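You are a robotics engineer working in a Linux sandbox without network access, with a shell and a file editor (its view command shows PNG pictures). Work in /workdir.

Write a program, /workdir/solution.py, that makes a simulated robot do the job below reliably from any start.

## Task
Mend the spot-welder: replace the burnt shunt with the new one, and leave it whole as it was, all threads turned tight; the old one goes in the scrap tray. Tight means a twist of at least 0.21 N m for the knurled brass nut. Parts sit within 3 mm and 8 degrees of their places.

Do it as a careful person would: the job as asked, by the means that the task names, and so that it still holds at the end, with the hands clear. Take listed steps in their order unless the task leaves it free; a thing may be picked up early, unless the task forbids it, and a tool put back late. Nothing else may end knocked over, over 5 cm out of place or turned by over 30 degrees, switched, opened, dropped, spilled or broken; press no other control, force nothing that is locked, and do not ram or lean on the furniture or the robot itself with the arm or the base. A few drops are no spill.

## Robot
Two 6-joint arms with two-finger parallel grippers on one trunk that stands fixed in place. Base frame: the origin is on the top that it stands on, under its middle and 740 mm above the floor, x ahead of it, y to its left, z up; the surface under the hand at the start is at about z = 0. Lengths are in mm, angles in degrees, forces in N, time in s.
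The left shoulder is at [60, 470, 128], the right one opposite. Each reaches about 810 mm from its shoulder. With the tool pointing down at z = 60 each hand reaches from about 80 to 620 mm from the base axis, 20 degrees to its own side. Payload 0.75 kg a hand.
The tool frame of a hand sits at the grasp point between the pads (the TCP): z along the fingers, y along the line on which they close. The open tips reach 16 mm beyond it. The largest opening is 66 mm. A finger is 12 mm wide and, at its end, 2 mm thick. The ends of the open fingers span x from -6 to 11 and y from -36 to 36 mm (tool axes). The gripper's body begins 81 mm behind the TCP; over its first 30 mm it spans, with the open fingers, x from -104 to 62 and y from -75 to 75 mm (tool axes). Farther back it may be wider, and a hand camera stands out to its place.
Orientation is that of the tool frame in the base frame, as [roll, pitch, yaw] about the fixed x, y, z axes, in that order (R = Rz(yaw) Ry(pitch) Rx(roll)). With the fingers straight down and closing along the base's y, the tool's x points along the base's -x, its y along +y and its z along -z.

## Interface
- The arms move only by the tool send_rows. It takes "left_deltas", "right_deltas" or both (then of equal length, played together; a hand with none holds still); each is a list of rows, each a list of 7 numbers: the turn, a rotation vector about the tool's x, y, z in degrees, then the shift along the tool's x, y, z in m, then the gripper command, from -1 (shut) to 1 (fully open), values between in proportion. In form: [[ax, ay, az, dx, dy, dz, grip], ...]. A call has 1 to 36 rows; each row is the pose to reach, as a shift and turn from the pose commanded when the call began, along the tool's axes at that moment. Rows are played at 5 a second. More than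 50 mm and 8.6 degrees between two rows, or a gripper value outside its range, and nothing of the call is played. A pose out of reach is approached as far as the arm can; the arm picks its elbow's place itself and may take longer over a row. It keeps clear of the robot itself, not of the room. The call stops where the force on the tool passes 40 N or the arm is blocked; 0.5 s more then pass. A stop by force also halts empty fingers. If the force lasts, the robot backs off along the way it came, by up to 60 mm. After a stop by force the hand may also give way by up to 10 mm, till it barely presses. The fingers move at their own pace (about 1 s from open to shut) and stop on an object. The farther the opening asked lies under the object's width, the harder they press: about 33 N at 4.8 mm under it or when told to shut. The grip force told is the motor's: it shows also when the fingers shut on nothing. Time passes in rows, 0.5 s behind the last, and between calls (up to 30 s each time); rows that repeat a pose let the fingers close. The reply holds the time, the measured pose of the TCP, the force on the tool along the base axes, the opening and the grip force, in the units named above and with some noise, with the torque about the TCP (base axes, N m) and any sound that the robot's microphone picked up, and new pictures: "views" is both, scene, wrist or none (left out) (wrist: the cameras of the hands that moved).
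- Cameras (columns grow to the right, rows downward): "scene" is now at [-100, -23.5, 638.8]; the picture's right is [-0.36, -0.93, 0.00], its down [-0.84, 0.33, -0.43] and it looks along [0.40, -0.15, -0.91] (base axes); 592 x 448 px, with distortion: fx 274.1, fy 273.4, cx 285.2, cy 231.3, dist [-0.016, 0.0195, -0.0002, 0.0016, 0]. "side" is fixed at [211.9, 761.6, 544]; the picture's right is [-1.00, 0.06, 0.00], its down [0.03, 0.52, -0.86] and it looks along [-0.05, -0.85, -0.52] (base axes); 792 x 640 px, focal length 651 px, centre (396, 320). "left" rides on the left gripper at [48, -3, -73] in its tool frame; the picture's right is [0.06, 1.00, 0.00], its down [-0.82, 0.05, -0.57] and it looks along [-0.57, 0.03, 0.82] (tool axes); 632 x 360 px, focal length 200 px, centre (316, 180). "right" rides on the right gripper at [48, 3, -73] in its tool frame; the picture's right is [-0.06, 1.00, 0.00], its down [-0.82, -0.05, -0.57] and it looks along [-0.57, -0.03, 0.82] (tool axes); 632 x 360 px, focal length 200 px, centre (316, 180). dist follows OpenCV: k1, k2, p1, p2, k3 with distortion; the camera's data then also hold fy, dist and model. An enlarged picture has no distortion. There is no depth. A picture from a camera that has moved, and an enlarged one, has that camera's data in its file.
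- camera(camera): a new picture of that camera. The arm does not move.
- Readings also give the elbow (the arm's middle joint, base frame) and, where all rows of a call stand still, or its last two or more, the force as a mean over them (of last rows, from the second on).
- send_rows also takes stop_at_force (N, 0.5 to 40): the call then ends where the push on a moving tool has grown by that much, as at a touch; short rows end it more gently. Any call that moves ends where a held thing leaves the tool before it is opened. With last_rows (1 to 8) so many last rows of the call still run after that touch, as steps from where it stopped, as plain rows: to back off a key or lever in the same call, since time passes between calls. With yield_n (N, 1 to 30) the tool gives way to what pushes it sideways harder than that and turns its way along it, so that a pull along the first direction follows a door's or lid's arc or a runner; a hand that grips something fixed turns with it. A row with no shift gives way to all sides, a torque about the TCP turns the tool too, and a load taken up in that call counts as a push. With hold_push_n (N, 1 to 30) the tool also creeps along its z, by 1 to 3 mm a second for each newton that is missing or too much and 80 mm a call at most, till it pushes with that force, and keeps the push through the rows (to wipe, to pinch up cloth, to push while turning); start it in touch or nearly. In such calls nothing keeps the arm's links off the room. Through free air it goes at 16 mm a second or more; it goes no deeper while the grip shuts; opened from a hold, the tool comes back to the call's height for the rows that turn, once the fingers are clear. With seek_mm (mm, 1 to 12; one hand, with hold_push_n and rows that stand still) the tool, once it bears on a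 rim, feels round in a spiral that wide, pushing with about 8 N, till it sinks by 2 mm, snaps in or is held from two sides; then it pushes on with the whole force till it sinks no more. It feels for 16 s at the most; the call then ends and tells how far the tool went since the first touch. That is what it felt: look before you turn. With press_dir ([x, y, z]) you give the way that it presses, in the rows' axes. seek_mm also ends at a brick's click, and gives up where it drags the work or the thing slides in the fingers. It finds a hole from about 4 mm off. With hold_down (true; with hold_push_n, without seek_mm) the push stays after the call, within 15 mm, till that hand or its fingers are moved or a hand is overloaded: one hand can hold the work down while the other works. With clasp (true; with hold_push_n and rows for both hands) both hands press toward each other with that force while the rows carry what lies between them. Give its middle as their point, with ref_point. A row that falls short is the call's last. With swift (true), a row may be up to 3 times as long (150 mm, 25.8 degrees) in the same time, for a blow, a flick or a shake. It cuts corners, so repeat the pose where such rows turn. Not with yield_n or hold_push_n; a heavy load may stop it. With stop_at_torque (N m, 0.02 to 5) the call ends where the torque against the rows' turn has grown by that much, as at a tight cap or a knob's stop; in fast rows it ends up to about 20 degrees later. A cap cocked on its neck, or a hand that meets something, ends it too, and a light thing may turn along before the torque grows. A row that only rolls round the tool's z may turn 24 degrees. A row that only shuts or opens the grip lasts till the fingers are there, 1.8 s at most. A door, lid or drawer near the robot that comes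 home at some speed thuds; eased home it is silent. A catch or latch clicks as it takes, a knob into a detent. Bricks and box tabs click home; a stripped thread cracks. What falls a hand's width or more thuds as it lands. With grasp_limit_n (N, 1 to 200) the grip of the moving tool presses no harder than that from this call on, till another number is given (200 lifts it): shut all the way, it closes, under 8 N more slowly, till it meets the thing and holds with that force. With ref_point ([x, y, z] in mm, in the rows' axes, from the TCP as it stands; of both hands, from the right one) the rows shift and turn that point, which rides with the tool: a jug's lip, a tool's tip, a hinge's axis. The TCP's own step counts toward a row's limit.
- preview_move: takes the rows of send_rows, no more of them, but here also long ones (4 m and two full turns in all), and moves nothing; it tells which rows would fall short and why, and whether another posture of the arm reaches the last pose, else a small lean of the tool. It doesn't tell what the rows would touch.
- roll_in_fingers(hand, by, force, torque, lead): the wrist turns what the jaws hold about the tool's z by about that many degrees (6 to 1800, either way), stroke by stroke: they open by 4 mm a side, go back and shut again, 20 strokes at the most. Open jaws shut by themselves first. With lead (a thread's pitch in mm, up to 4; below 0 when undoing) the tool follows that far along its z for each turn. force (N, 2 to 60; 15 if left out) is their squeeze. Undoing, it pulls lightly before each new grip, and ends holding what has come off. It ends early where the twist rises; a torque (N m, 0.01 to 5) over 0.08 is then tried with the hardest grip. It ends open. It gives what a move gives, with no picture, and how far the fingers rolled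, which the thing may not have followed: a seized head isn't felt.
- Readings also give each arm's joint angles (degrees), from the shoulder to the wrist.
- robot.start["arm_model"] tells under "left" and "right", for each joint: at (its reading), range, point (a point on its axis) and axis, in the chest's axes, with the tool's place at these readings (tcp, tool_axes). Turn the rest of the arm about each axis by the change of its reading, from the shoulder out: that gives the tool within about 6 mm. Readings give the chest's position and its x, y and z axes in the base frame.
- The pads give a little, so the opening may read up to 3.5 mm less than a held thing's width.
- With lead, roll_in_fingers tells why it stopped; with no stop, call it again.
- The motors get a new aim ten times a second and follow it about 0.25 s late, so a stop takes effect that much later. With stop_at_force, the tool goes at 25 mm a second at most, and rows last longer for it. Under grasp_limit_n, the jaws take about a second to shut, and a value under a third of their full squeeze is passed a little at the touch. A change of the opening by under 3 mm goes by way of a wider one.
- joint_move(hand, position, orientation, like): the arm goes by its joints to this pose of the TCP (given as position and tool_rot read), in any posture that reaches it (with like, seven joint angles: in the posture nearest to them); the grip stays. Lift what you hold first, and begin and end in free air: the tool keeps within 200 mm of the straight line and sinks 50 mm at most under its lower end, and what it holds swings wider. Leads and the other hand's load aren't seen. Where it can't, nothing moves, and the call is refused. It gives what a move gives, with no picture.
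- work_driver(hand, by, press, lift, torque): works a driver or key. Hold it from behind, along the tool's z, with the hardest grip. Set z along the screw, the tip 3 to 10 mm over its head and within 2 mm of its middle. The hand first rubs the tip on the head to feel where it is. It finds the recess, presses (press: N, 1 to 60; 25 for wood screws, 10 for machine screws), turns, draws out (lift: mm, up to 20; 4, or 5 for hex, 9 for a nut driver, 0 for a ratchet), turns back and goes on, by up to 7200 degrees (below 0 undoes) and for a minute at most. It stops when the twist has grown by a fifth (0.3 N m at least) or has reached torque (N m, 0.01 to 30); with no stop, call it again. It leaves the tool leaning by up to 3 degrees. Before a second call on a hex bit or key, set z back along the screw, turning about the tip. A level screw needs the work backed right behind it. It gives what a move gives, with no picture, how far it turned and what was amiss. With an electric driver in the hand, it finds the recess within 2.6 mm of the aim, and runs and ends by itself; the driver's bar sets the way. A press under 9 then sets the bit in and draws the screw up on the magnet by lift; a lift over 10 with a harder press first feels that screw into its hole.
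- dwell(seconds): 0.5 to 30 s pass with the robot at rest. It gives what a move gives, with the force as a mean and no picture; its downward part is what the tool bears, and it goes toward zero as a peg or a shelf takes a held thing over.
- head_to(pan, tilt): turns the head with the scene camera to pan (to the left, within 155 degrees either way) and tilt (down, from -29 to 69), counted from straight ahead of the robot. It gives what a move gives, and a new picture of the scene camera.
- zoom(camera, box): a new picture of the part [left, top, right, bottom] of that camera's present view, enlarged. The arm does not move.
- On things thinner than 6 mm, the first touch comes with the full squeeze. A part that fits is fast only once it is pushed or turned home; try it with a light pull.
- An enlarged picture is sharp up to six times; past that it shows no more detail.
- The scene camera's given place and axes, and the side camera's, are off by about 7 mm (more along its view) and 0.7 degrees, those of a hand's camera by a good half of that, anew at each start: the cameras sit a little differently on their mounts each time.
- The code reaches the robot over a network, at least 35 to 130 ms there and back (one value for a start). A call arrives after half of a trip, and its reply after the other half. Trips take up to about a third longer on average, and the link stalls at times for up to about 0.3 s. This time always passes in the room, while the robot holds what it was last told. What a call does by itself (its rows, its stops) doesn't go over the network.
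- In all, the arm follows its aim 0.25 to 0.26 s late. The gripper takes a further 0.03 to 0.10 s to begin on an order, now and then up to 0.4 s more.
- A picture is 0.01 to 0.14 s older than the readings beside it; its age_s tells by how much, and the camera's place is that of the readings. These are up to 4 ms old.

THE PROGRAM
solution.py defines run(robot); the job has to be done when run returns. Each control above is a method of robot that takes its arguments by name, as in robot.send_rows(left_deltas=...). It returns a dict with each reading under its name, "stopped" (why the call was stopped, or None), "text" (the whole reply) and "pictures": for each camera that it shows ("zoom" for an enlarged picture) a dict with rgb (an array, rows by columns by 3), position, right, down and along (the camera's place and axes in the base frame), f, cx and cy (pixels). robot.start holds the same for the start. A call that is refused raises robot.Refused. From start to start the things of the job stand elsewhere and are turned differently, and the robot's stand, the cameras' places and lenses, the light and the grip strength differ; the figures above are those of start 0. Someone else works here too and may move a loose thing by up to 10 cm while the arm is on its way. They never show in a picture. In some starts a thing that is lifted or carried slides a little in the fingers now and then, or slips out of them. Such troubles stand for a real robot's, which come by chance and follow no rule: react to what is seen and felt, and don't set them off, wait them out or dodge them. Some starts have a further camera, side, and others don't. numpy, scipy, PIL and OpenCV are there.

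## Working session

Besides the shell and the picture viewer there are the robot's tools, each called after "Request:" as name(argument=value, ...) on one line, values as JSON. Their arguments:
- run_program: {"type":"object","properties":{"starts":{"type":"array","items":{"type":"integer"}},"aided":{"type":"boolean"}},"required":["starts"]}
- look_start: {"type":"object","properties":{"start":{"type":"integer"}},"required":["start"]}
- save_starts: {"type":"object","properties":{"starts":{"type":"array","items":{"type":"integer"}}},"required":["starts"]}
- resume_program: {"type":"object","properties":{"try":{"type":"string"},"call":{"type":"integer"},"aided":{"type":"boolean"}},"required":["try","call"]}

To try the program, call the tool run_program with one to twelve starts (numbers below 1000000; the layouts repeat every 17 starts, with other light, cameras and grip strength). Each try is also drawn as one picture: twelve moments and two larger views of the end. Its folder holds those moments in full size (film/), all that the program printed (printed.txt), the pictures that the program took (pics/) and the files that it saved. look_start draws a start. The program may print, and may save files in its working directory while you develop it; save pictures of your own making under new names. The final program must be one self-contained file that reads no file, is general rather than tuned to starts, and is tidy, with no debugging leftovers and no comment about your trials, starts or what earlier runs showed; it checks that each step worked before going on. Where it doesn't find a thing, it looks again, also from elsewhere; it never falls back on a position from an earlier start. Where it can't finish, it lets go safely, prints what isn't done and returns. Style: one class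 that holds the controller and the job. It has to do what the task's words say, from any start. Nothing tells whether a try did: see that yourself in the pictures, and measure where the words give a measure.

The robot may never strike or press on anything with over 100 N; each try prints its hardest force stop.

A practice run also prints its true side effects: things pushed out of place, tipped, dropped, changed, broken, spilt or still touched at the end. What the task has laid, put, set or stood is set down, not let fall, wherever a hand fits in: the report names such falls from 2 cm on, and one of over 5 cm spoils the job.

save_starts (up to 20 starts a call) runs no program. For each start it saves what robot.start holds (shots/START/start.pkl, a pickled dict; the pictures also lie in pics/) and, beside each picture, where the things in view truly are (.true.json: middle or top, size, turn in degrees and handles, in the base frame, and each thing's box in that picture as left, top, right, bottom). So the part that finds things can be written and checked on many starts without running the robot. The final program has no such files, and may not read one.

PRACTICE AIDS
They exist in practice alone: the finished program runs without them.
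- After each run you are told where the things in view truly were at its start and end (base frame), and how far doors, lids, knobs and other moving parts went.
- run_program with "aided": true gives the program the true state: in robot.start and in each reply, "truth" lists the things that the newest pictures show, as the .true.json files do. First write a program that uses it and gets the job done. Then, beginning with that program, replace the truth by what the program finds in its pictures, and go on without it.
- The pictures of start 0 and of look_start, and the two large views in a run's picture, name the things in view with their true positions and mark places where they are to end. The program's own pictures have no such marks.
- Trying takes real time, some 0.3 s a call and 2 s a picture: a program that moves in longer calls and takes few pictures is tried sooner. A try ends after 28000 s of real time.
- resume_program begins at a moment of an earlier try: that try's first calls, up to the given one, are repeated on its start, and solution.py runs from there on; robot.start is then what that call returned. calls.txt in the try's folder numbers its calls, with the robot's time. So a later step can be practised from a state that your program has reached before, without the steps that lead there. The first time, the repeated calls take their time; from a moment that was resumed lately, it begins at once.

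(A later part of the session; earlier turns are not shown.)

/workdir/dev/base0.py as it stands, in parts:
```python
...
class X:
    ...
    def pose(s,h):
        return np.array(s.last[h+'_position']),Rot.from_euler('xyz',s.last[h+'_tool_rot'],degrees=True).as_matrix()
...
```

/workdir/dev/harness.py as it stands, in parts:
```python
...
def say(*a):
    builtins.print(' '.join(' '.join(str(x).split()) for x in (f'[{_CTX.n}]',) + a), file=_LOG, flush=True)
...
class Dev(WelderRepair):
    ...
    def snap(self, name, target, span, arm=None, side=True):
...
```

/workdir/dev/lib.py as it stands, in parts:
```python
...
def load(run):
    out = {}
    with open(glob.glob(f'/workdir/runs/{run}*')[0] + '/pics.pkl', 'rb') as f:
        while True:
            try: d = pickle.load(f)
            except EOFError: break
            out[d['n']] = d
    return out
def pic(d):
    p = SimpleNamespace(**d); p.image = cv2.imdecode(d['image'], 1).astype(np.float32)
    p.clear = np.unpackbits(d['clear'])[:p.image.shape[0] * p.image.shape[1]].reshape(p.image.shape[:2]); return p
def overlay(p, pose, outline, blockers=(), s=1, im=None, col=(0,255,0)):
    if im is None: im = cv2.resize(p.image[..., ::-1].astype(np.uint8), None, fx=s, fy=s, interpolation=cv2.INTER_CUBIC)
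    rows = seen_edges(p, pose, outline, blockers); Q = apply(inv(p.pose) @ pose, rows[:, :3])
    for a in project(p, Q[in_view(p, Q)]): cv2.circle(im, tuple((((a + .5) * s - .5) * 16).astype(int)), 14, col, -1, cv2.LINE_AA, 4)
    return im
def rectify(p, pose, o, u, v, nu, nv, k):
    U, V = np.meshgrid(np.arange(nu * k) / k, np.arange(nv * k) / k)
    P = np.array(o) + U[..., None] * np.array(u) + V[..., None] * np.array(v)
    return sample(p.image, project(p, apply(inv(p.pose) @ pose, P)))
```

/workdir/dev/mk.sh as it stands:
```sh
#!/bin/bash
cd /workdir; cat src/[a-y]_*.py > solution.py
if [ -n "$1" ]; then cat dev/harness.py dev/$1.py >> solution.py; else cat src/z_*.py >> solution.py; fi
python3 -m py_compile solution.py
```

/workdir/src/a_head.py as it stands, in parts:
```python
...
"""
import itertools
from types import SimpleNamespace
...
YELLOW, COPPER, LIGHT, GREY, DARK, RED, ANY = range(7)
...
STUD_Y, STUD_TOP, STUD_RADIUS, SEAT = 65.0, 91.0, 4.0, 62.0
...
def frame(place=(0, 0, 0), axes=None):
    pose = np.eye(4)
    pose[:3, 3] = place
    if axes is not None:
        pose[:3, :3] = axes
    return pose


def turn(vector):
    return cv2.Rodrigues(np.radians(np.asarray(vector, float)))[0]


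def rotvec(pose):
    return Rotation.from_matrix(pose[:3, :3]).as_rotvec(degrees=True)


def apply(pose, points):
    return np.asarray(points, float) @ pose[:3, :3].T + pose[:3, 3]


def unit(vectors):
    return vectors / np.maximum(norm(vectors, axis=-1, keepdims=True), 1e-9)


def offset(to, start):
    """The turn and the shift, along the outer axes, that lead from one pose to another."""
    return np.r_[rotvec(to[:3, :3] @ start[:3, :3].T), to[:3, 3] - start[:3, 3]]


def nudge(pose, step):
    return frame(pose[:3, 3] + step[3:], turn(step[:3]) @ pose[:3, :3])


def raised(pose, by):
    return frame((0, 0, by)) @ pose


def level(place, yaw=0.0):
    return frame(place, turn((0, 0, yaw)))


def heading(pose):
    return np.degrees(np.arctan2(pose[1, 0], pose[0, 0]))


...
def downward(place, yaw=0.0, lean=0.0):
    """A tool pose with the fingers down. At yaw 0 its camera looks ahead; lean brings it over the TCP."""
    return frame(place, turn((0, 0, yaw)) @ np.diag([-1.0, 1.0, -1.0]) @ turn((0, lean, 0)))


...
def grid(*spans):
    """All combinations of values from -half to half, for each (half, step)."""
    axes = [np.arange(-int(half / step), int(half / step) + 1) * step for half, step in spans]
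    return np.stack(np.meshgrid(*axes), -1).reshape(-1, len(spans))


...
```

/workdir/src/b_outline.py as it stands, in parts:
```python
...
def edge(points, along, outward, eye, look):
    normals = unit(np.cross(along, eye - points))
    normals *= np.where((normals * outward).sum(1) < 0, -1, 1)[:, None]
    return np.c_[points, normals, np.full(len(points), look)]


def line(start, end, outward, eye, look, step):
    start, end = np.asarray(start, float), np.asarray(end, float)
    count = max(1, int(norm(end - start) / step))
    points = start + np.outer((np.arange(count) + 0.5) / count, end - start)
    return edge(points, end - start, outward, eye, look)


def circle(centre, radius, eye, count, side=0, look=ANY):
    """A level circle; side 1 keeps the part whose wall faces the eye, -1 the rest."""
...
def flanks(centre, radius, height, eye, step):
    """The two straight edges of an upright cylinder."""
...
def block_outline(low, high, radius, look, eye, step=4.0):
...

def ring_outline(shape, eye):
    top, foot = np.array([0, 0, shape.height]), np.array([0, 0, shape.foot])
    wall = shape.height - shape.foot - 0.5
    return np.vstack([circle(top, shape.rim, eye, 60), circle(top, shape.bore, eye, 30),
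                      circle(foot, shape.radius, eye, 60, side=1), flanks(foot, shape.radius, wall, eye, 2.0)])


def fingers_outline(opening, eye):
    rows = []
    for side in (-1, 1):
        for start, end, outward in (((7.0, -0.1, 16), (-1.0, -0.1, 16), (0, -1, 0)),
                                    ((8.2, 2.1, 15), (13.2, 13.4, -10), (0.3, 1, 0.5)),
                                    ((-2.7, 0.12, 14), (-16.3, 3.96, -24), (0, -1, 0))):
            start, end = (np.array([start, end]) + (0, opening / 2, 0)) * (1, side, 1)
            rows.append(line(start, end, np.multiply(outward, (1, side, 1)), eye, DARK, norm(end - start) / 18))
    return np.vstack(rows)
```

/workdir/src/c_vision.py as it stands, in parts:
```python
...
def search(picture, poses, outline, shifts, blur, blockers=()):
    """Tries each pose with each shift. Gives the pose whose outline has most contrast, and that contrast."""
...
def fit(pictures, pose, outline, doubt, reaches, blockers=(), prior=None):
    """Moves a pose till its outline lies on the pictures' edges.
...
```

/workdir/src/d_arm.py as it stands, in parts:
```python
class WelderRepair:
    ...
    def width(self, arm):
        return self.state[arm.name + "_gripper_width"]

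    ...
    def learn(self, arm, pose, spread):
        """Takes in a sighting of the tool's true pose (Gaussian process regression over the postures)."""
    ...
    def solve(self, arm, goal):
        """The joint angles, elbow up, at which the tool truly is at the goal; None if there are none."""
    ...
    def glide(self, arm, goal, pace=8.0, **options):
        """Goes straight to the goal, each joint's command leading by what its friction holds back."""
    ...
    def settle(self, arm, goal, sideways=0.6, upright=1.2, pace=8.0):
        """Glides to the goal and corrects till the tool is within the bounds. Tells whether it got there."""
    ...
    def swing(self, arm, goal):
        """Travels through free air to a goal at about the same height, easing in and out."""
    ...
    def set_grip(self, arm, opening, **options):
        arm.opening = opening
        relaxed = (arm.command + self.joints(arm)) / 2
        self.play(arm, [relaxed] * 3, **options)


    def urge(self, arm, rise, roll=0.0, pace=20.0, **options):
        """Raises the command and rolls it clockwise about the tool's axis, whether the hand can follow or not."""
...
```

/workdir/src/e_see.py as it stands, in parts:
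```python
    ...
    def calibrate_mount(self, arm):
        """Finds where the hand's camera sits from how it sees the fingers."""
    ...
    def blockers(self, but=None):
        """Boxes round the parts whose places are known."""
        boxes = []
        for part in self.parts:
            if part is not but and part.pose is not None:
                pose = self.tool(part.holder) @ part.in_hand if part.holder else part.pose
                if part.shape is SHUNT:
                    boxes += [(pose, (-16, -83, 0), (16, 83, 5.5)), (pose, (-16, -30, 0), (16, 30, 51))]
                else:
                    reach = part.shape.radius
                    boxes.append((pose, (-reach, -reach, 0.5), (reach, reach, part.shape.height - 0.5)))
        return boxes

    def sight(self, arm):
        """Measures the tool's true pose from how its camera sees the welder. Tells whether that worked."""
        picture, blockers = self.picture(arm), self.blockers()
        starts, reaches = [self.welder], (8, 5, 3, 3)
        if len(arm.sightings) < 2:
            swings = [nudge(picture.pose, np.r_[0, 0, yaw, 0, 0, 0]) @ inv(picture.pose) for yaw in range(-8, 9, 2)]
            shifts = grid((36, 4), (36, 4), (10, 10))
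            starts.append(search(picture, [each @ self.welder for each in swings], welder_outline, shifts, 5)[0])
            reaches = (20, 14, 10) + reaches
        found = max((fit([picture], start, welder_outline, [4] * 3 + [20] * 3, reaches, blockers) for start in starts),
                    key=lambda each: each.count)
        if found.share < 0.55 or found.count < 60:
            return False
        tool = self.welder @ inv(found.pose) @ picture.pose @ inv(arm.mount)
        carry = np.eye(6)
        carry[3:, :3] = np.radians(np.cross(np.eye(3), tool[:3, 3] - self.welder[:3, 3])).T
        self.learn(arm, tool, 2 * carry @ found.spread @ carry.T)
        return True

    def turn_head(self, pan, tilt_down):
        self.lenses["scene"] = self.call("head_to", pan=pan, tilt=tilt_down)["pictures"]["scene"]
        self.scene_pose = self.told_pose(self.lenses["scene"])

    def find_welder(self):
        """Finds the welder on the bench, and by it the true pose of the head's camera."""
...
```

View /workdir/tmp/m.png

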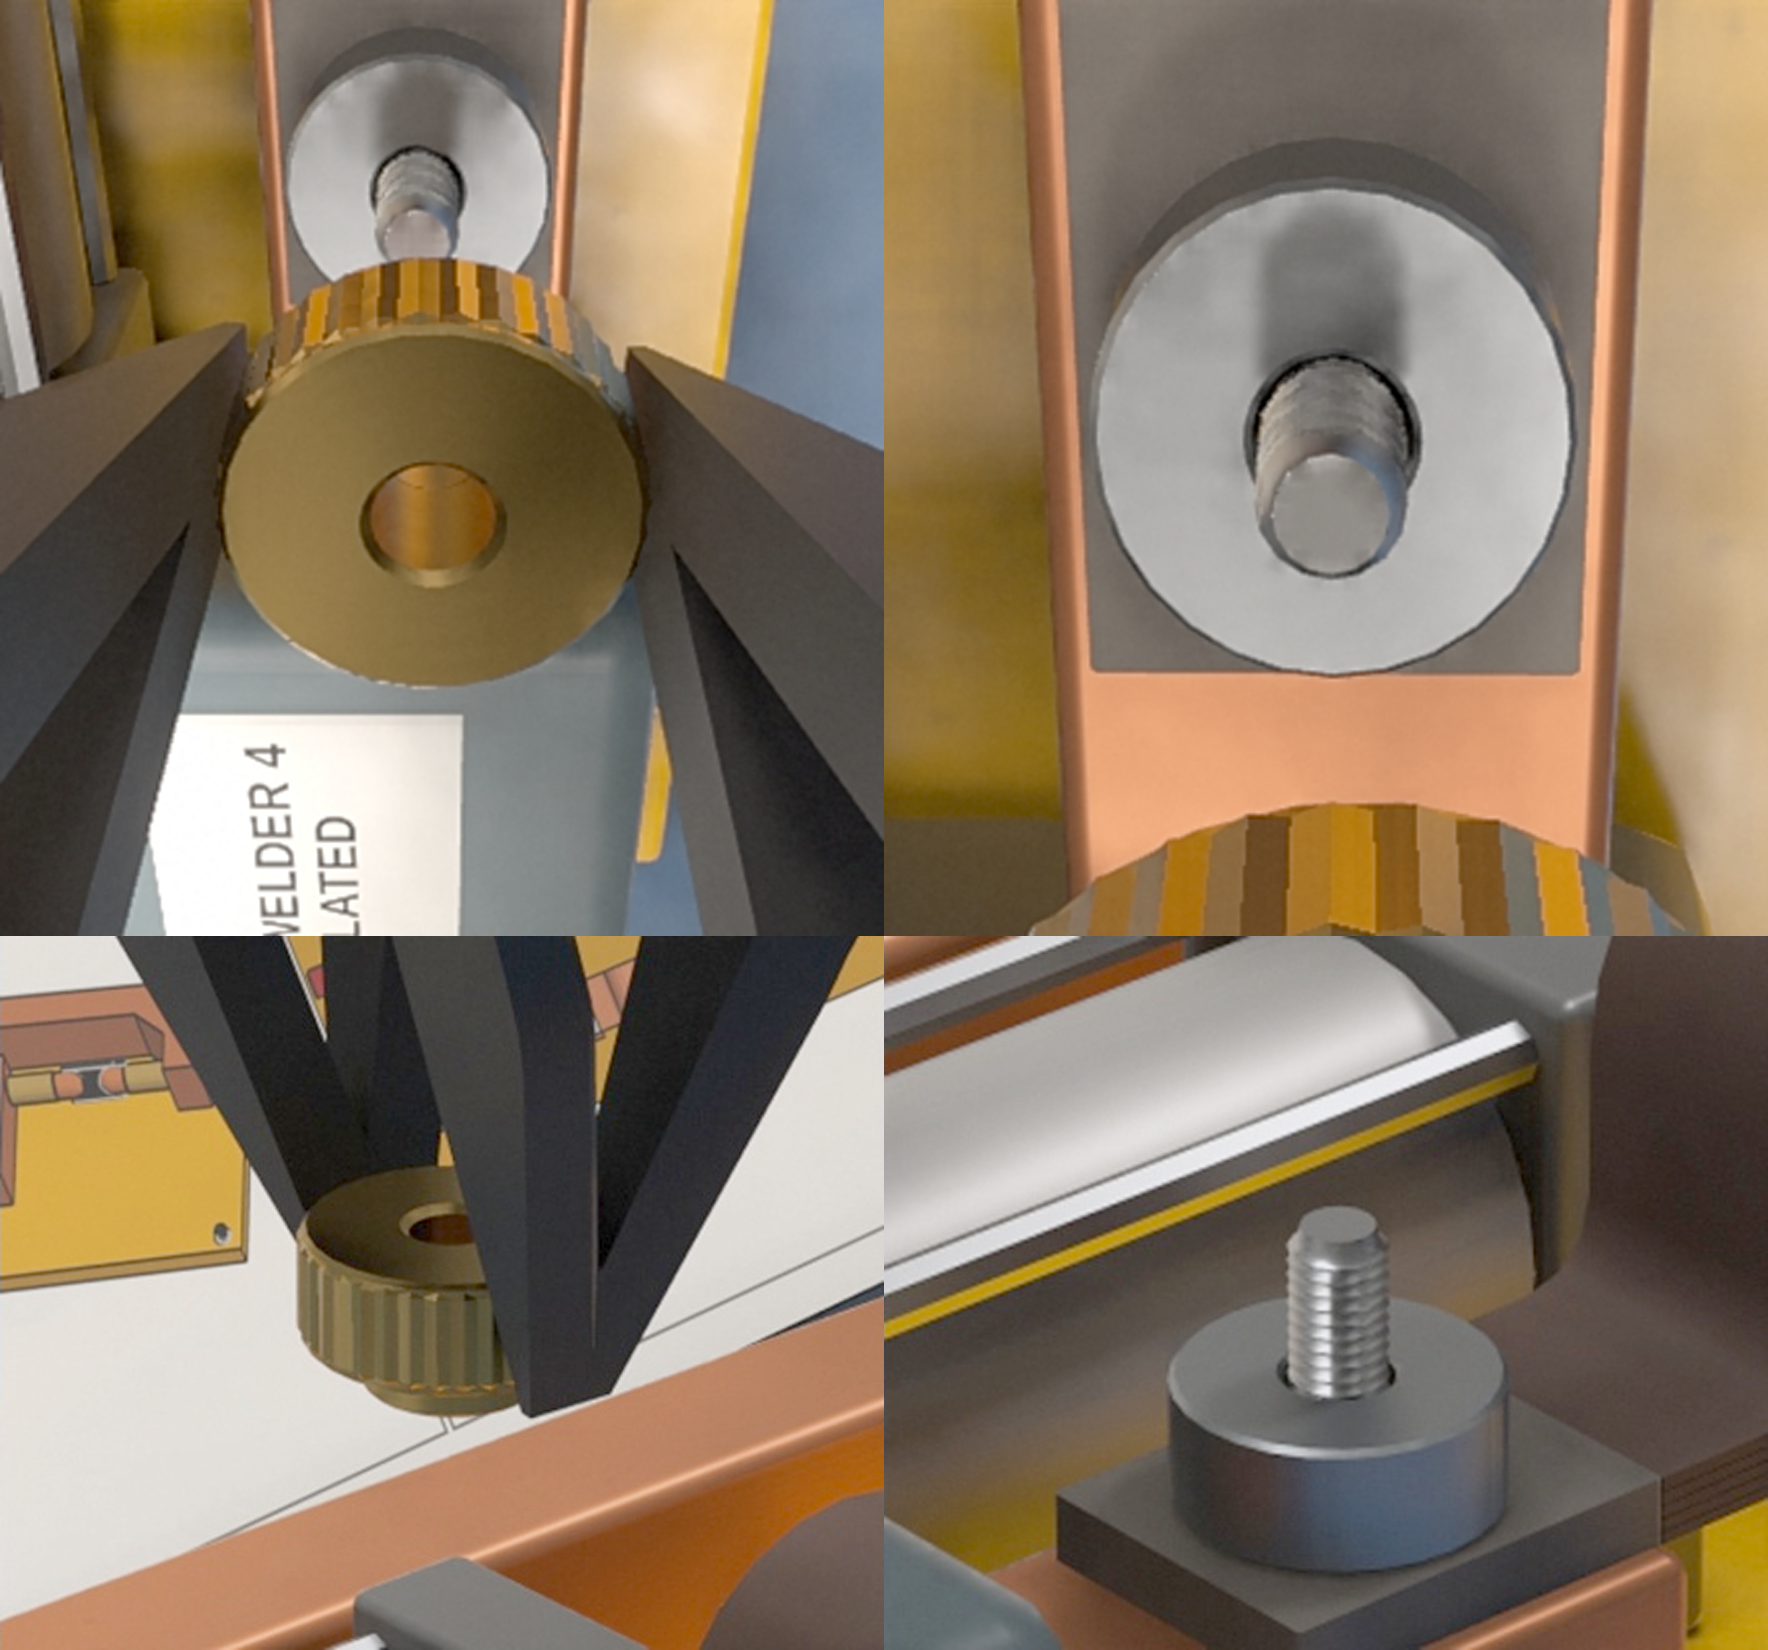

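```bash
cd /workdir && cat > tmp/a.py <<'EOF'
exec(open('/workdir/dev/lib.py').read())
D = load('009'); E = load('008'); F = load('010'); G = load('011_start4')
ims = []
for d, y, z in ((D[78], 65, 79), (D[80], 65, 79), (D[78], 65, 93), (D[80], 65, 93), (D[73], 65, 93), (E[19], 65, 96), (F[9], 65, 96), (G[9], 65, 96)):
    p = pic(d); k = 12
    im = rectify(p, p.welder, (18, y + 18, z), (0, -1, 0), (-1, 0, 0), 36, 36, k)
    im = np.ascontiguousarray((255 * (im / 255) ** 0.6)[..., ::-1].astype(np.uint8))
    for r in (3.2, 4.8, 13, 14.4):
        for a in np.radians(np.arange(0, 360, 15)): cv2.circle(im, (int(16 * k * (18 + r * np.cos(a))), int(16 * k * (18 + r * np.sin(a)))), 16, (0, 255, 0), -1, cv2.LINE_AA, 4)
    ims.append(im); print(apply(inv(p.welder), p.pose[:3, 3]))
cv2.imwrite('tmp/m.png', np.vstack([np.hstack(ims[:4]), np.hstack(ims[4:])]))
EOF
python3 tmp/a.py
```

```text
[ -0.89  15.1  251.96]
[-255.69  -45.62  641.76]
[ -0.89  15.1  251.96]
[-255.69  -45.62  641.76]
[ -0.83  14.69 217.89]
[-53.65  61.83 204.75]
[-360.8   -47.98  644.58]
[-255.    -45.78  641.93]
```

View /workdir/tmp/m.png

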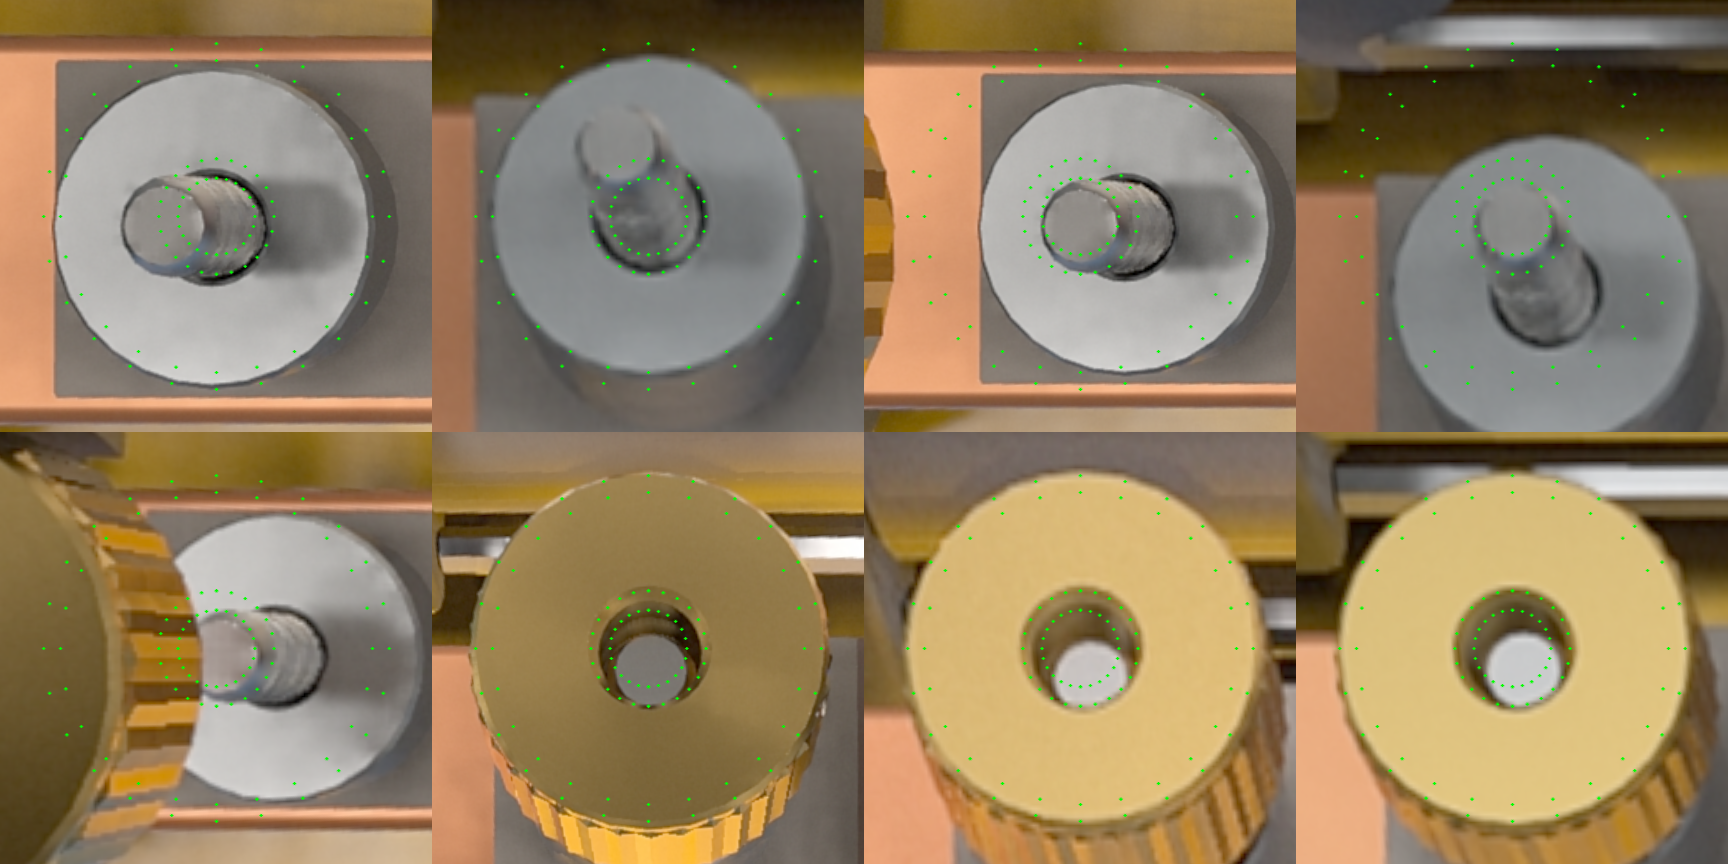

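```bash
cd /workdir && python3 - <<'EOF'
s = open('src/a_head.py').read()
a = s.index('STUD_Y,'); b = s.index('TIP = ')
s = s[:a] + '''STUD_Y, STUD_TOP = 65.0, 92.5

# The loose things, seen from the middle of their underside; the long ones lie along y.
# half: half their width and length; seat: the height at which they sit in the welder;
# grip: the height of the TCP when they are gripped.
NUT = SimpleNamespace(half=(14.9, 14.9), height=17.0, seat=79.0, grip=20.5, rim=14.5, foot=4.5, bore=5.05)
COLLAR = SimpleNamespace(half=(13.4, 13.4), height=11.0, seat=68.0, grip=18.7, rim=13.0, foot=0.4, bore=4.8)
SHUNT = SimpleNamespace(half=(15.0, 82.0), height=51.0, seat=62.0, grip=31.0, arch=25.0, tab=6.0, tin=44.0, bore=4.75)
TRAY = SimpleNamespace(half=(65.0, 105.0), height=30.0, floor=4.0)

''' + s[b:]
open('src/a_head.py', 'w').write(s)

s = open('src/b_outline.py').read()
a = s.index('def ring_outline'); b = s.index('def fingers_outline')
s = s[:a] + '''def ring_outline(shape, eye):
    top, foot, radius = np.array([0, 0, shape.height]), np.array([0, 0, shape.foot]), shape.half[0]
    return np.vstack([circle(top, shape.rim, eye, 60), circle(top, shape.bore, eye, 30),
                      circle(foot, radius, eye, 60, side=1), flanks(foot, radius, top[2] - foot[2] - 0.5, eye, 2.0)])


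def shunt_profile():
    """Points (y, z) along the upper face of the shunt, with that face's normals."""
    arch, tab = SHUNT.arch, SHUNT.tab
    rows = [(arch * np.sin(a), SHUNT.height - arch + arch * np.cos(a), np.sin(a), np.cos(a))
            for a in np.radians(np.arange(3, 90, 6))]
    rows += [(arch, z, 1, 0) for z in np.arange(2 * tab, SHUNT.height - arch, 3)]
    rows += [(y, tab, 0, 1) for y in np.arange(arch + tab + 1, SHUNT.half[1] - 1, 2.5)]
    return np.vstack([rows, np.multiply(rows, (-1, 1, -1, 1))])


def shunt_outline(eye):
    (width, length), tab, profile = SHUNT.half, SHUNT.tab, shunt_profile()
    normals = np.c_[np.zeros(len(profile)), profile[:, 2:]]
    along, rows = np.cross((1, 0, 0), normals), []
    for side in (-1, 1):
        upper = np.c_[np.full(len(profile), side * width), profile[:, :2]]
        lower, flank_seen = upper - tab * normals, side * eye[0] > width
        rows.append(edge(upper, along, (side, 0, 0), eye, ANY)[flank_seen | (((eye - upper) * normals).sum(1) > 0)])
        rows.append(edge(lower, along, (side, 0, 0), eye, ANY)[flank_seen & (((eye - lower) * normals).sum(1) > 0)])
        rows.append(circle(np.array([0, side * STUD_Y, tab]), SHUNT.bore, eye, 24))
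        for y in (side * length, side * SHUNT.tin):
            rows.append(line((1 - width, y, tab), (width - 1, y, tab), (0, side, 0), eye, ANY, 2.0))
    rows = np.vstack(rows)
    rays = rows[:, None, :3] + np.arange(2, 110, 3)[:, None] * unit(eye - rows[:, :3])[:, None]
    x, y, z = np.moveaxis(rays, -1, 0)
    in_arch = (abs(x) < width) & (np.hypot(y, np.maximum(z - SHUNT.height + SHUNT.arch, 0)) < SHUNT.arch)
    return rows[~in_arch.any(1)]


def tray_outline(eye):
    return block_outline((*np.negative(TRAY.half), 0), (*TRAY.half, TRAY.height), 2, RED, eye)


def outline_of(shape):
    if shape is SHUNT:
        return shunt_outline
    return tray_outline if shape is TRAY else functools.partial(ring_outline, shape)


''' + s[b:]
open('src/b_outline.py', 'w').write(s)
s = open('src/a_head.py').read().replace('import itertools', 'import functools\nimport itertools'); open('src/a_head.py', 'w').write(s)
s = open('src/e_see.py').read().replace('part.shape.radius', 'part.shape.half[0]').replace('(-16, -30, 0), (16, 30, 51)', '(-16, -26, 0), (16, 26, 51)'); open('src/e_see.py', 'w').write(s)
EOF
cat > tmp/a.py <<'EOF'
exec(open('/workdir/dev/lib.py').read())
D = load('010'); ims = []
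for n in (46, 52, 58, 61):
    p = pic(D[n]); g = level((100, 131, 0), -6)
    g, sc = search(p, [g @ level((0, 0, 0), a) for a in range(-9, 10, 3)], shunt_outline, grid((20, 2), (20, 2), (0, 1)), 4)
    f = fit([p], g, shunt_outline, [1, 1, 3, 5, 5, 5], (8, 5, 3, 3)); print(sc, f.share, f.count, f.pose[:3, 3], rotvec(f.pose), np.sqrt(np.diag(f.spread)))
    ims.append(overlay(p, f.pose, shunt_outline, s=1.5)[:540, :880])
for n in (7, 20):
    p = pic(D[n]); g = p.welder @ frame((0, 0, 62))
    f = fit([p], g, shunt_outline, [1, 1, 3, 5, 5, 5], (8, 5, 3, 3), p.blockers[2:]); print(f.share, f.count, offset(f.pose, g), np.sqrt(np.diag(f.spread)))
    ims.append(overlay(p, f.pose, shunt_outline, p.blockers[2:], s=1.5)[:540, :880])
cv2.imwrite('tmp/m.png', np.vstack([np.hstack(ims[i:i + 2]) for i in (0, 2, 4)]))
EOF
python3 tmp/a.py
```

```text
0.869056510925293 0.8307210031347962 265 [ 97.78 131.54   1.72] [ 0.05 -0.38 -5.97] [0.14 0.09 0.06 0.07 0.06 0.16]
0.8109370231628418 0.7547169811320755 240 [ 97.24 131.68   2.89] [-0.05 -0.21 -6.09] [0.13 0.1  0.06 0.07 0.06 0.14]
0.6301504508194516 0.7337662337662337 113 [ 96.32 131.25   2.17] [-1.09  0.45 -5.84] [0.32 0.16 0.1  0.1  0.11 0.35]
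0.833941762040301 0.8689024390243902 285 [ 99.15 130.92   1.  ] [-0.04 -0.15 -5.96] [0.17 0.09 0.05 0.18 0.14 0.59]
0.948 237 [ 0.   -0.23  0.06  0.69  0.01 -0.73] [0.15 0.11 0.09 0.32 0.07 0.52]
0.7567567567567568 140 [ 1.06 -1.63 -1.13  0.17 -0.37 -1.2 ] [0.18 0.14 0.14 0.23 0.09 0.27]
```

View /workdir/tmp/m.png

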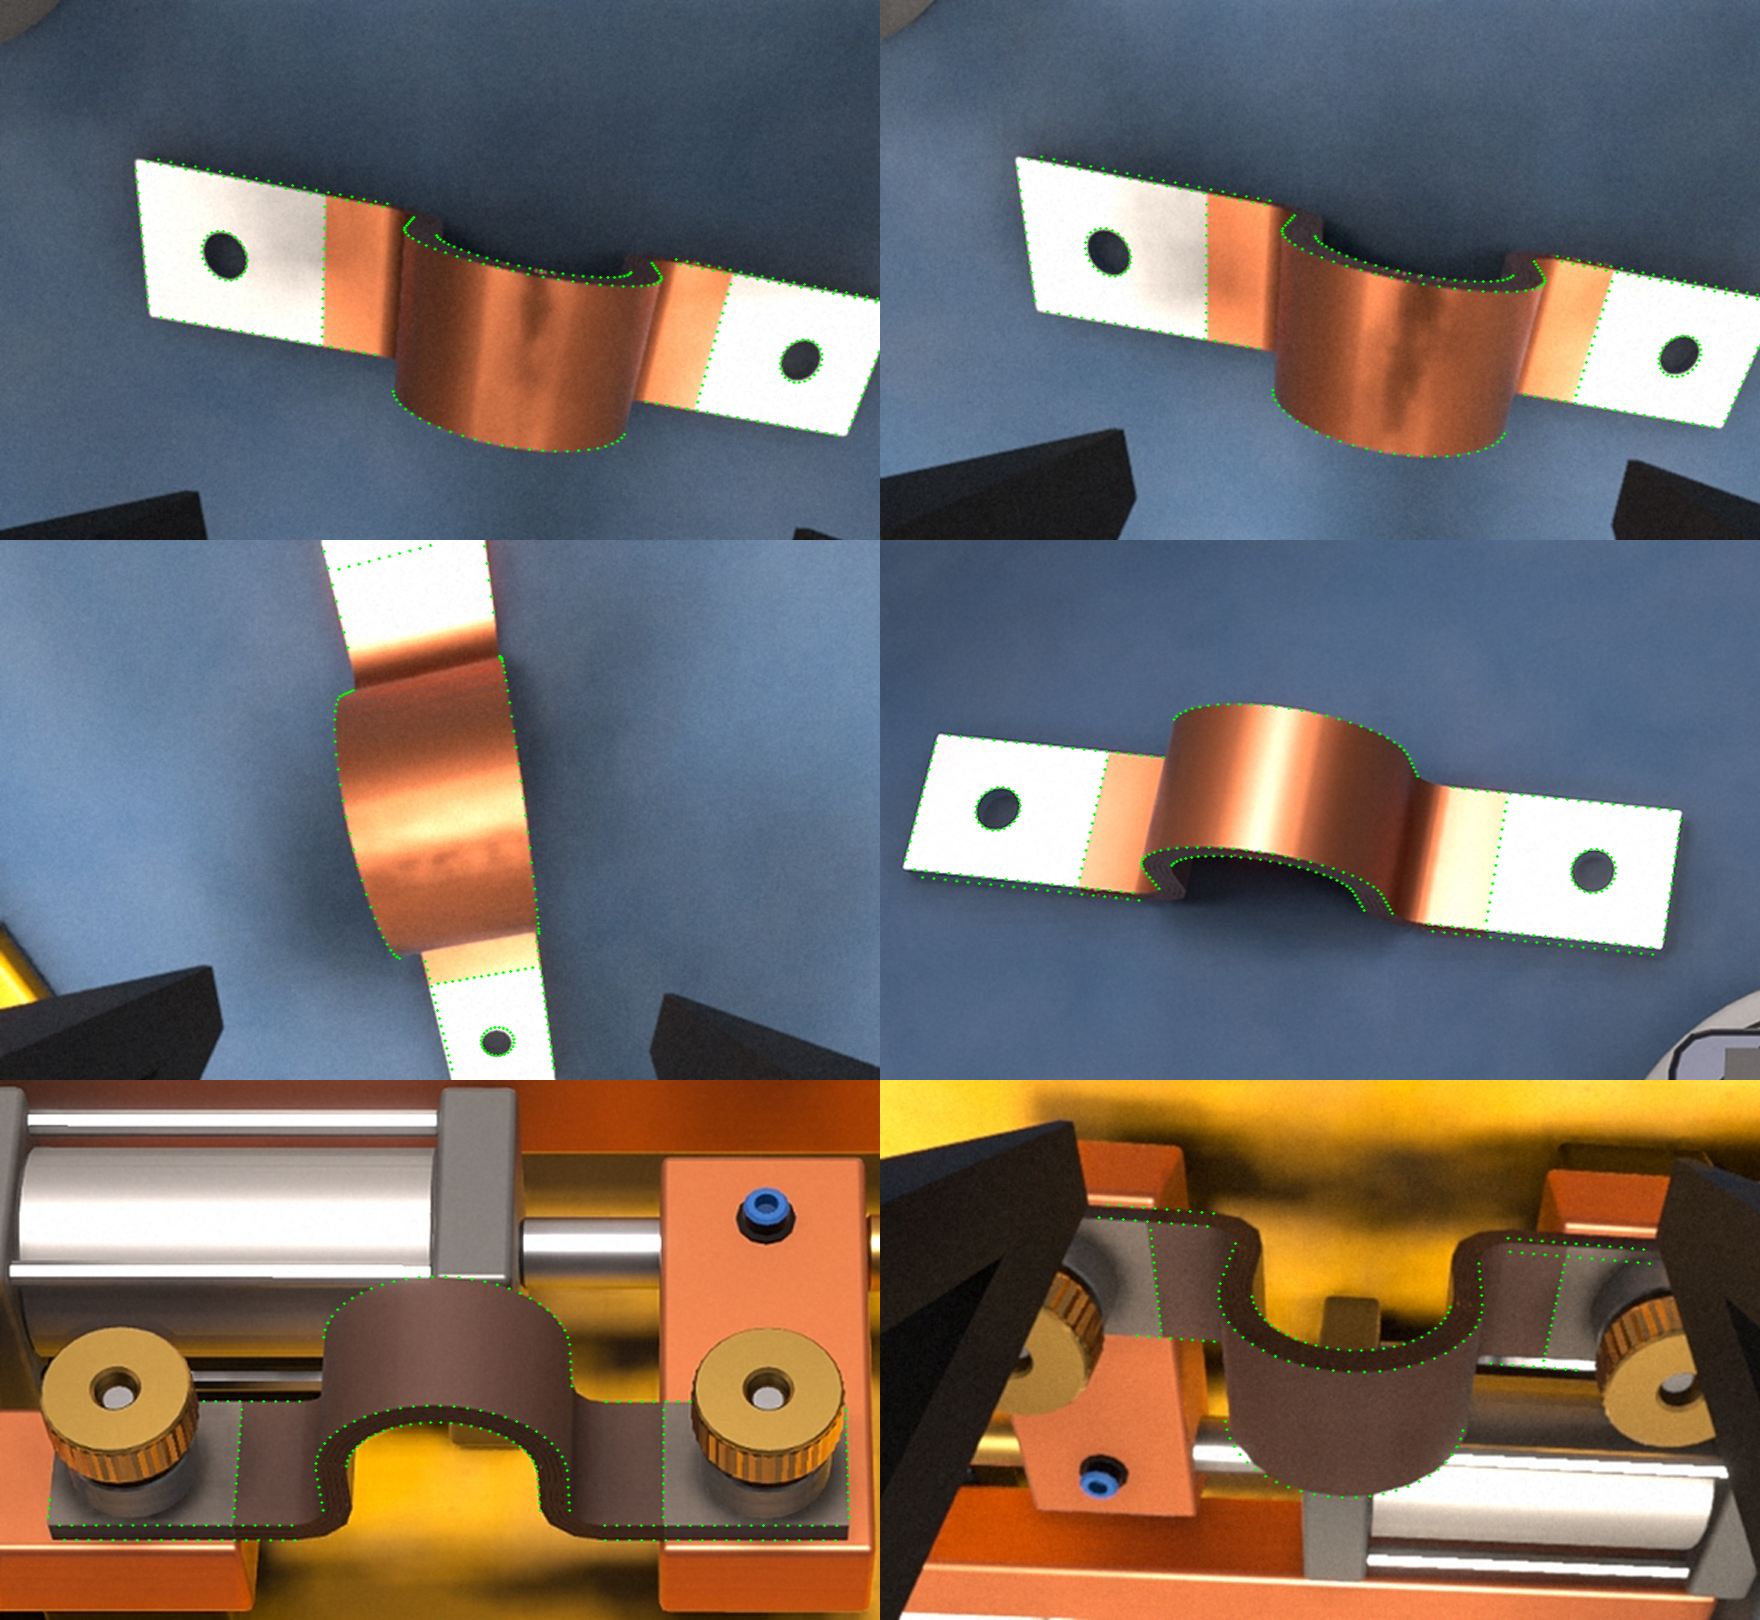

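```bash
cd /workdir && sed -i 's/tin=44.0, bore=4.75/tin=44.0, bore=4.5/' src/a_head.py && python3 - <<'EOF'
s = open('src/e_see.py').read()
a = s.index('    def sight('); b = s.index('    def turn_head')
s = s[:a] + '''    def sight(self, arm, *details):
        """Measures the tool's true pose from how its camera sees the welder. Tells whether that worked."""
        pictures = [self.picture(arm)] + [self.picture(arm, point, 110) for point in details]
        camera, blockers = pictures[0].pose, self.blockers()
        starts, doubt, reaches = [self.welder], [0.3] * 3 + [0.5] * 3, (7, 5, 3)
        if len(arm.sightings) < 2:
            swings = [nudge(camera, np.r_[0, 0, yaw, 0, 0, 0]) @ inv(camera) @ self.welder for yaw in range(-8, 9, 2)]
            starts.append(search(pictures[0], swings, welder_outline, grid((44, 4), (44, 4), (10, 10)), 5)[0])
            doubt, reaches = [4] * 3 + [20] * 3, (20, 14, 10) + reaches
        found = max((fit(pictures[:1], start, welder_outline, doubt, reaches, blockers) for start in starts),
                    key=lambda each: each.count)
        found = fit(pictures, found.pose, welder_outline, [4] * 3 + [20] * 3, (4, 3, 3), blockers)
        if found.share < 0.55 or found.count < 60:
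            return False
        tool = self.welder @ inv(found.pose) @ camera @ inv(arm.mount)
        carry = np.eye(6)
        carry[3:, :3] = np.radians(np.cross(np.eye(3), tool[:3, 3] - self.welder[:3, 3])).T
        self.learn(arm, tool, 2 * carry @ found.spread @ carry.T)
        return True

''' + s[b:]
s += '''    def look_at(self, arm, part, within):
        """Looks for a thing that lies flat within so many mm of its last place. Tells whether it is there."""
        shape, outline = part.shape, outline_of(part.shape)
        middle, is_round = apply(part.pose, (0, 0, shape.height / 2)), shape.half[0] == shape.half[1]
        picture = self.picture(arm, middle, 2 * (within + shape.half[1] + 12))
        step = max(0.8, 3 * norm(middle - picture.pose[:3, 3]) / picture.focal)
        yaws = [0] if is_round else grid((min(4 + within / 2, 12), 2.5))[:, 0]
        blockers = self.blockers(but=part)
        guess, _ = search(picture, [part.pose @ level((0, 0, 0), yaw) for yaw in yaws], outline,
                          grid((within, step), (within, step), (0, 1)), 4, blockers)
        doubt = [0.5, 0.5, 0.01 if is_round else 3, 4, 4, 1.0 if is_round else 2.0]
        found = fit([picture], guess, outline, doubt, (8, 5, 3, 3), blockers)
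        if found.share < 0.5 or found.count < 40:
            return False
        part.pose = level(found.pose[:3, 3], heading(found.pose)) if is_round else found.pose
        return True

    def check_hold(self, arm):
        """Measures how the load sits in the fingers. Tells whether it is still there."""
        part, tool = arm.load, self.tool(arm)
        part.pose = tool @ part.in_hand
        if self.width(arm) < 8:
            arm.load = part.holder = None
            return False
        shape, outline = part.shape, outline_of(part.shape)
        picture = self.picture(arm, apply(part.pose, (0, 0, 8)), 110 if shape is SHUNT else 50)
        kept = fit([picture], part.pose, outline, [0.7] * 3 + [0.5] * 3, (12, 8, 5, 3))
        pivots = [tool @ frame((0, 0, 10), turn((0, angle, 0))) @ frame((0, 0, -10)) @ part.in_hand
                  for angle in range(-20, 21, 5)]
        guess, _ = search(picture, pivots, outline, grid((8, 0.5), (1, 0.5), (8, 1)) @ tool[:3, :3].T, 4)
        slid = fit([picture], guess, outline, [3] * 3 + [3] * 3, (8, 5, 3, 3), prior=part.pose)
        found = slid if slid.share > kept.share + 0.1 else kept
        if found.share > 0.4:
            part.pose, part.in_hand = found.pose, inv(tool) @ found.pose
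        return True

'''
open('src/e_see.py', 'w').write(s)
EOF
cat > src/f_hand.py <<'EOF'
    # ------------------------------------------------------------ handling

    def travel(self, arm, goal, height=150.0):
        """Rises clear of the welder and goes to a pose above the goal."""
        tool = self.tool(arm)
        if tool[2, 3] < height - 8:
            self.glide(arm, raised(tool, height - tool[2, 3]))
        self.swing(arm, raised(goal, max(0.0, height - goal[2, 3])))

    def held(self, arm):
        """Where the load is."""
        return self.tool(arm) @ arm.load.in_hand

    @staticmethod
    def holding(arm, pose):
        """Where the tool has to be for its load to have this pose."""
        in_hand = arm.load.in_hand
        if arm.load.shape is not SHUNT:
            in_hand = downward(in_hand[:3, 3])
        return pose @ inv(in_hand)

    def close_on(self, arm, part, width):
        """Shuts the fingers on a part. Tells whether they hold something that wide."""
        self.set_grip(arm, 0)
        if not -5 < self.width(arm) - width < 2.5:
            self.set_grip(arm, width + 12)
            return False
        arm.load, part.holder, part.in_hand = part, arm, inv(self.tool(arm)) @ part.pose
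        return True

    def let_go(self, arm):
        arm.load.pose, arm.load.holder = self.held(arm), None
        arm.load = None
        self.set_grip(arm, self.width(arm) + 12)

    def set_down(self, arm, place):
        """Carries the load to a place and lets go when it rests there."""
        self.travel(arm, self.holding(arm, place))
        self.glide(arm, self.holding(arm, raised(place, 40)))
        self.sight(arm)
        if not self.check_hold(arm):
            return False
        self.settle(arm, self.holding(arm, raised(place, 9)), 2.0, 3.0)
        for _ in range(8):
            height = self.held(arm)[2, 3] - place[2, 3]
            self.glide(arm, self.holding(arm, raised(place, height - 4)), pace=2)
            if self.held(arm)[2, 3] - place[2, 3] > height - 1.2 and height < 6:
                break
        self.let_go(arm)
        return True

    def slip_on(self, arm, seat):
        """Puts the load over the end of its stud or studs. Tells whether it went on."""
        rim = raised(seat, STUD_TOP - seat[2, 3])
        self.travel(arm, self.holding(arm, rim))
        self.sight(arm, seat[:3, 3])
        for shift in ((0, 0), (0, 0), (1.2, 0), (-1.2, 0), (0, 1.2), (0, -1.2), (2.4, 0), (-2.4, 0)):
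            self.settle(arm, self.holding(arm, raised(rim, 9)), 1.0, 2.0)
            self.sight(arm, seat[:3, 3])
            if not self.check_hold(arm):
                return False
            aim = frame((*shift, 0)) @ rim
            self.settle(arm, self.holding(arm, raised(aim, 3)), 0.45, 1.5)
            self.glide(arm, self.holding(arm, raised(aim, -5)), pace=2)
            if self.held(arm)[2, 3] < STUD_TOP - 2.5:
                return True
        return False

    def slide(self, arm, seat, height):
        """Moves the load along its stud to a height above the seat, in steps that keep it from jamming."""
        for _ in range(12):
            now = self.held(arm)[2, 3] - seat[2, 3]
            if abs(height - now) < 1.5:
                return True
            self.glide(arm, self.holding(arm, raised(seat, now + np.clip(height - now, -7, 7))), pace=2.5)
        return False

    def regrip(self, arm, nut, sense):
        """Winds the open hand back for a full stroke (sense 1: clockwise) and grips the nut."""
        self.urge(arm, 0, arm.side * arm.command[5] - sense * STROKE / 2)
        nut.pose = level(nut.pose[:3, 3], heading(self.tool(arm)) + 180)
        self.settle(arm, nut.pose @ downward((0, 0, NUT.grip)), 0.9, 1.5)
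        return self.close_on(arm, nut, 2 * NUT.half[0])

EOF
echo 'STROKE = 324.0  # how far the hand turns a nut with one grip' > tmp/l.txt; sed -i '/^TIP = /r tmp/l.txt' src/a_head.py
cat > dev/exp5.py <<'EOF'
def run(robot):
    d = Dev(robot); d.truth = robot.start.get('truth')
    rest = lambda a: d.travel(a, downward((280, a.side * 500, 240)))
    rest(d.left); rest(d.right)
    d.find_welder(); W = d.welder; say('welder', W[:3,3], heading(W))
    T = {o['name']: o for o in d.truth if 'centre' in o}; sh = W[:3, 3] - np.r_[T['burnt shunt']['centre'][:2], 0]; say('shift', sh)
    mk = lambda n, s, y: SimpleNamespace(name=n, shape=s, pose=W @ frame((0, y, s.seat)), seat=W @ frame((0, y, s.seat)), holder=None)
    d.parts = burnt, nutL, nutR, colL, colR, new = [mk('burnt', SHUNT, 0), mk('nutL', NUT, 65), mk('nutR', NUT, -65), mk('colL', COLLAR, 65), mk('colR', COLLAR, -65), mk('new', SHUNT, 0)]
    new.pose = level(np.r_[T['new shunt']['centre'][:2], 0] + sh, T['new shunt']['yaw'] + 90)
    def onstud(a, p, grasp, w):
        d.travel(a, p.seat @ grasp); d.set_grip(a, w + 13); d.sight(a)
        d.settle(a, raised(p.seat @ grasp, 16), 1.2, 3); d.sight(a)
        d.settle(a, p.seat @ grasp); p.pose = p.seat
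        say('close', d.close_on(a, p, w)); d.snap('grip', p.seat[:3, 3] + (0, 0, 10), 60 if p.shape is not SHUNT else 150, a)
        say('slide', d.slide(a, p.seat, STUD_TOP + 10 - p.seat[2, 3])); d.check_hold(a); d.snap('up', d.held(a)[:3, 3], 60 if p.shape is not SHUNT else 150, a)
    def pick(a, p, grasp, w):
        if p.shape is SHUNT and (d.solve(a, p.pose @ grasp) is None or abs(heading(p.pose)) > 90): p.pose = p.pose @ level((0, 0, 0), 180)
        d.travel(a, p.pose @ grasp); d.set_grip(a, w + 15)
        d.glide(a, raised(p.pose @ grasp, 65)); d.sight(a); say('look', d.look_at(a, p, 20))
        d.settle(a, raised(p.pose @ grasp, 18), 1.2, 3); say('look', d.look_at(a, p, 4))
        d.settle(a, p.pose @ grasp); say('close', d.close_on(a, p, w))
        d.glide(a, raised(d.tool(a), 15), 4); d.check_hold(a); d.snap('up', d.held(a)[:3, 3], 60 if p.shape is not SHUNT else 150, a)
    for a, nut, col in ((d.left, nutL, colL), (d.right, nutR, colR)):
        s = a.side
        d.swing(a, W @ downward((-70, 200 * s, 200))); say(d.calibrate_mount(a), a.mount[:3,3])
        for p, yaw in (((-30, 120 * s, 200), 0), ((0, 65 * s, 165), -35 * s), ((0, 65 * s, 150), 0)):
            d.swing(a, W @ downward(p, yaw)); d.sight(a)
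        d.settle(a, W @ downward((0, 65 * s, 122)), 1.5, 3); d.set_grip(a, 41); d.sight(a, nut.seat[:3, 3])
        for k in range(12):
            nut.pose = raised(nut.seat, k * 1.25 * STROKE / 360)
            d.regrip(a, nut, -1)
            d.urge(a, 4, -STROKE); z = d.held(a)[2, 3]
            if k > 3:
                seat = level(nut.seat[:3, 3], heading(d.tool(a)) + 180)
                d.glide(a, raised(d.tool(a), 4), 2)
                say('rise', d.held(a)[2, 3] - z)
                if d.held(a)[2, 3] - z > 2.3: break
                d.urge(a, -4)
            d.let_go(a)
        d.slide(a, seat, 22); d.check_hold(a)
        d.set_down(a, W @ level((-92, 200 * s - 40, 0))); d.glide(a, raised(d.tool(a), 30)); say('look', d.look_at(a, nut, 5), nut.pose[:3, 3]); d.snap('parked', nut.pose[:3, 3], 60, a)
        onstud(a, col, downward((0, 0, COLLAR.grip)), 26.8)
        d.set_down(a, W @ level((-92, 265 * s - 40, 0))); d.glide(a, raised(d.tool(a), 30)); say('look', d.look_at(a, col, 5), col.pose[:3, 3]); d.snap('parked', col.pose[:3, 3], 60, a)
        if s > 0: rest(a)
    a = d.right
    onstud(a, burnt, frame((0, 0, 46)) @ downward((0, 0, 0), -90, 20) @ frame((0, 0, -8)), 30)
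    d.set_down(a, W @ level((40, -355, 4), 90)); rest(a); d.snap('tray', burnt.pose[:3, 3], 250)
    d.snap('all', None, 0, None, side=False)
    for p in (nutL, nutR): d.snap('parked', p.pose[:3, 3], 250, None, side=False)
    a = d.left
    pick(a, new, downward((0, 0, SHUNT.grip)), 50)
    say('slip_on', d.slip_on(a, new.seat)); d.snap('on', new.seat[:3, 3], 150, a)
    say('slide', d.slide(a, new.seat, -1)); d.let_go(a); d.snap('on', new.seat[:3, 3], 150, a)
    for a, nut, col in ((d.left, nutL, colL), (d.right, nutR, colR)):
        pick(a, col, downward((0, 0, COLLAR.grip)), 26.8)
        say('slip_on', d.slip_on(a, col.seat)); d.snap('on', col.seat[:3, 3], 80, a)
        say('slide', d.slide(a, col.seat, -1)); d.let_go(a); d.snap('on', col.seat[:3, 3], 80, a)
        pick(a, nut, downward((0, 0, NUT.grip)), 29.8)
        say('slip_on', d.slip_on(a, nut.seat)); d.snap('on', nut.seat[:3, 3], 80, a)
        d.urge(a, -3, a.side * a.command[5] + STROKE / 2); d.snap('on', nut.seat[:3, 3], 80, a)
        for k in range(9):
            d.let_go(a); nut.pose = raised(nut.seat, nut.pose[2, 3] - NUT.seat); say('nut z', nut.pose[2, 3])
            d.regrip(a, nut, 1)
            ok = d.urge(a, -3, STROKE, 20 if nut.pose[2, 3] > 82 else 4.5, stop_at_torque=0.25); d.snap('turn', nut.seat[:3, 3], 80, a, side=False)
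            if not ok: break
        for k in range(6): d.urge(a, 0, 1)
        d.snap('turn', nut.seat[:3, 3], 80, a, side=False)
        d.let_go(a); rest(a)
    d.snap('end', new.seat[:3, 3], 150)
EOF
dev/mk.sh exp5
```

```text
(no output)
```

Request:
run_program(starts=[4], aided=true)

```text
start 4: the program ran to its end; ended at 941 s after 668 calls; force stops 1, the hardest at 40 N; side effects: none; picture: runs/012_start4/film.png
truly, at the start (base frame, mm): new shunt middle [318.0, 439.0, 26.0], turned 50.0 degrees; pressure collar middle [163.0, 105.0, 74.0], turned -90.0 degrees; pressure collar middle [163.0, -25.0, 74.0], turned -90.0 degrees; knurled brass nut middle [163.0, 105.0, 88.0], turned -90.0 degrees; knurled brass nut middle [163.0, -25.0, 88.0], turned -90.0 degrees; burnt shunt middle [163.0, 40.0, 88.0], turned -90.0 degrees; scrap tray top [203.0, -315.0, 4.0], turned -90.0 degrees; mug middle [488.0, -430.0, 48.0], turned 50.0 degrees; dust mask middle [488.0, 510.0, 32.0], turned -70.0 degrees; scrap tray middle [203.0, -315.0, 15.0], turned -90.0 degrees; leaflet middle [470.0, -4.0, 133.0], turned -83.0 degrees
truly, at the end (base frame, mm): new shunt middle [163.0, 39.0, 88.0], turned 90.0 degrees; pressure collar middle [163.0, 104.0, 73.0], turned -90.0 degrees; pressure collar middle [163.0, -24.0, 73.0], turned -90.0 degrees; knurled brass nut middle [163.0, 105.0, 87.0], turned -170.0 degrees; knurled brass nut middle [163.0, -25.0, 87.0], turned 75.0 degrees; burnt shunt middle [202.0, -313.0, 30.0], turned 0.0 degrees; scrap tray top [203.0, -315.0, 4.0], turned -90.0 degrees; mug middle [488.0, -430.0, 48.0], turned 50.0 degrees; dust mask middle [488.0, 510.0, 32.0], turned -70.0 degrees; scrap tray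 middle [203.0, -315.0, 15.0], turned -90.0 degrees
```

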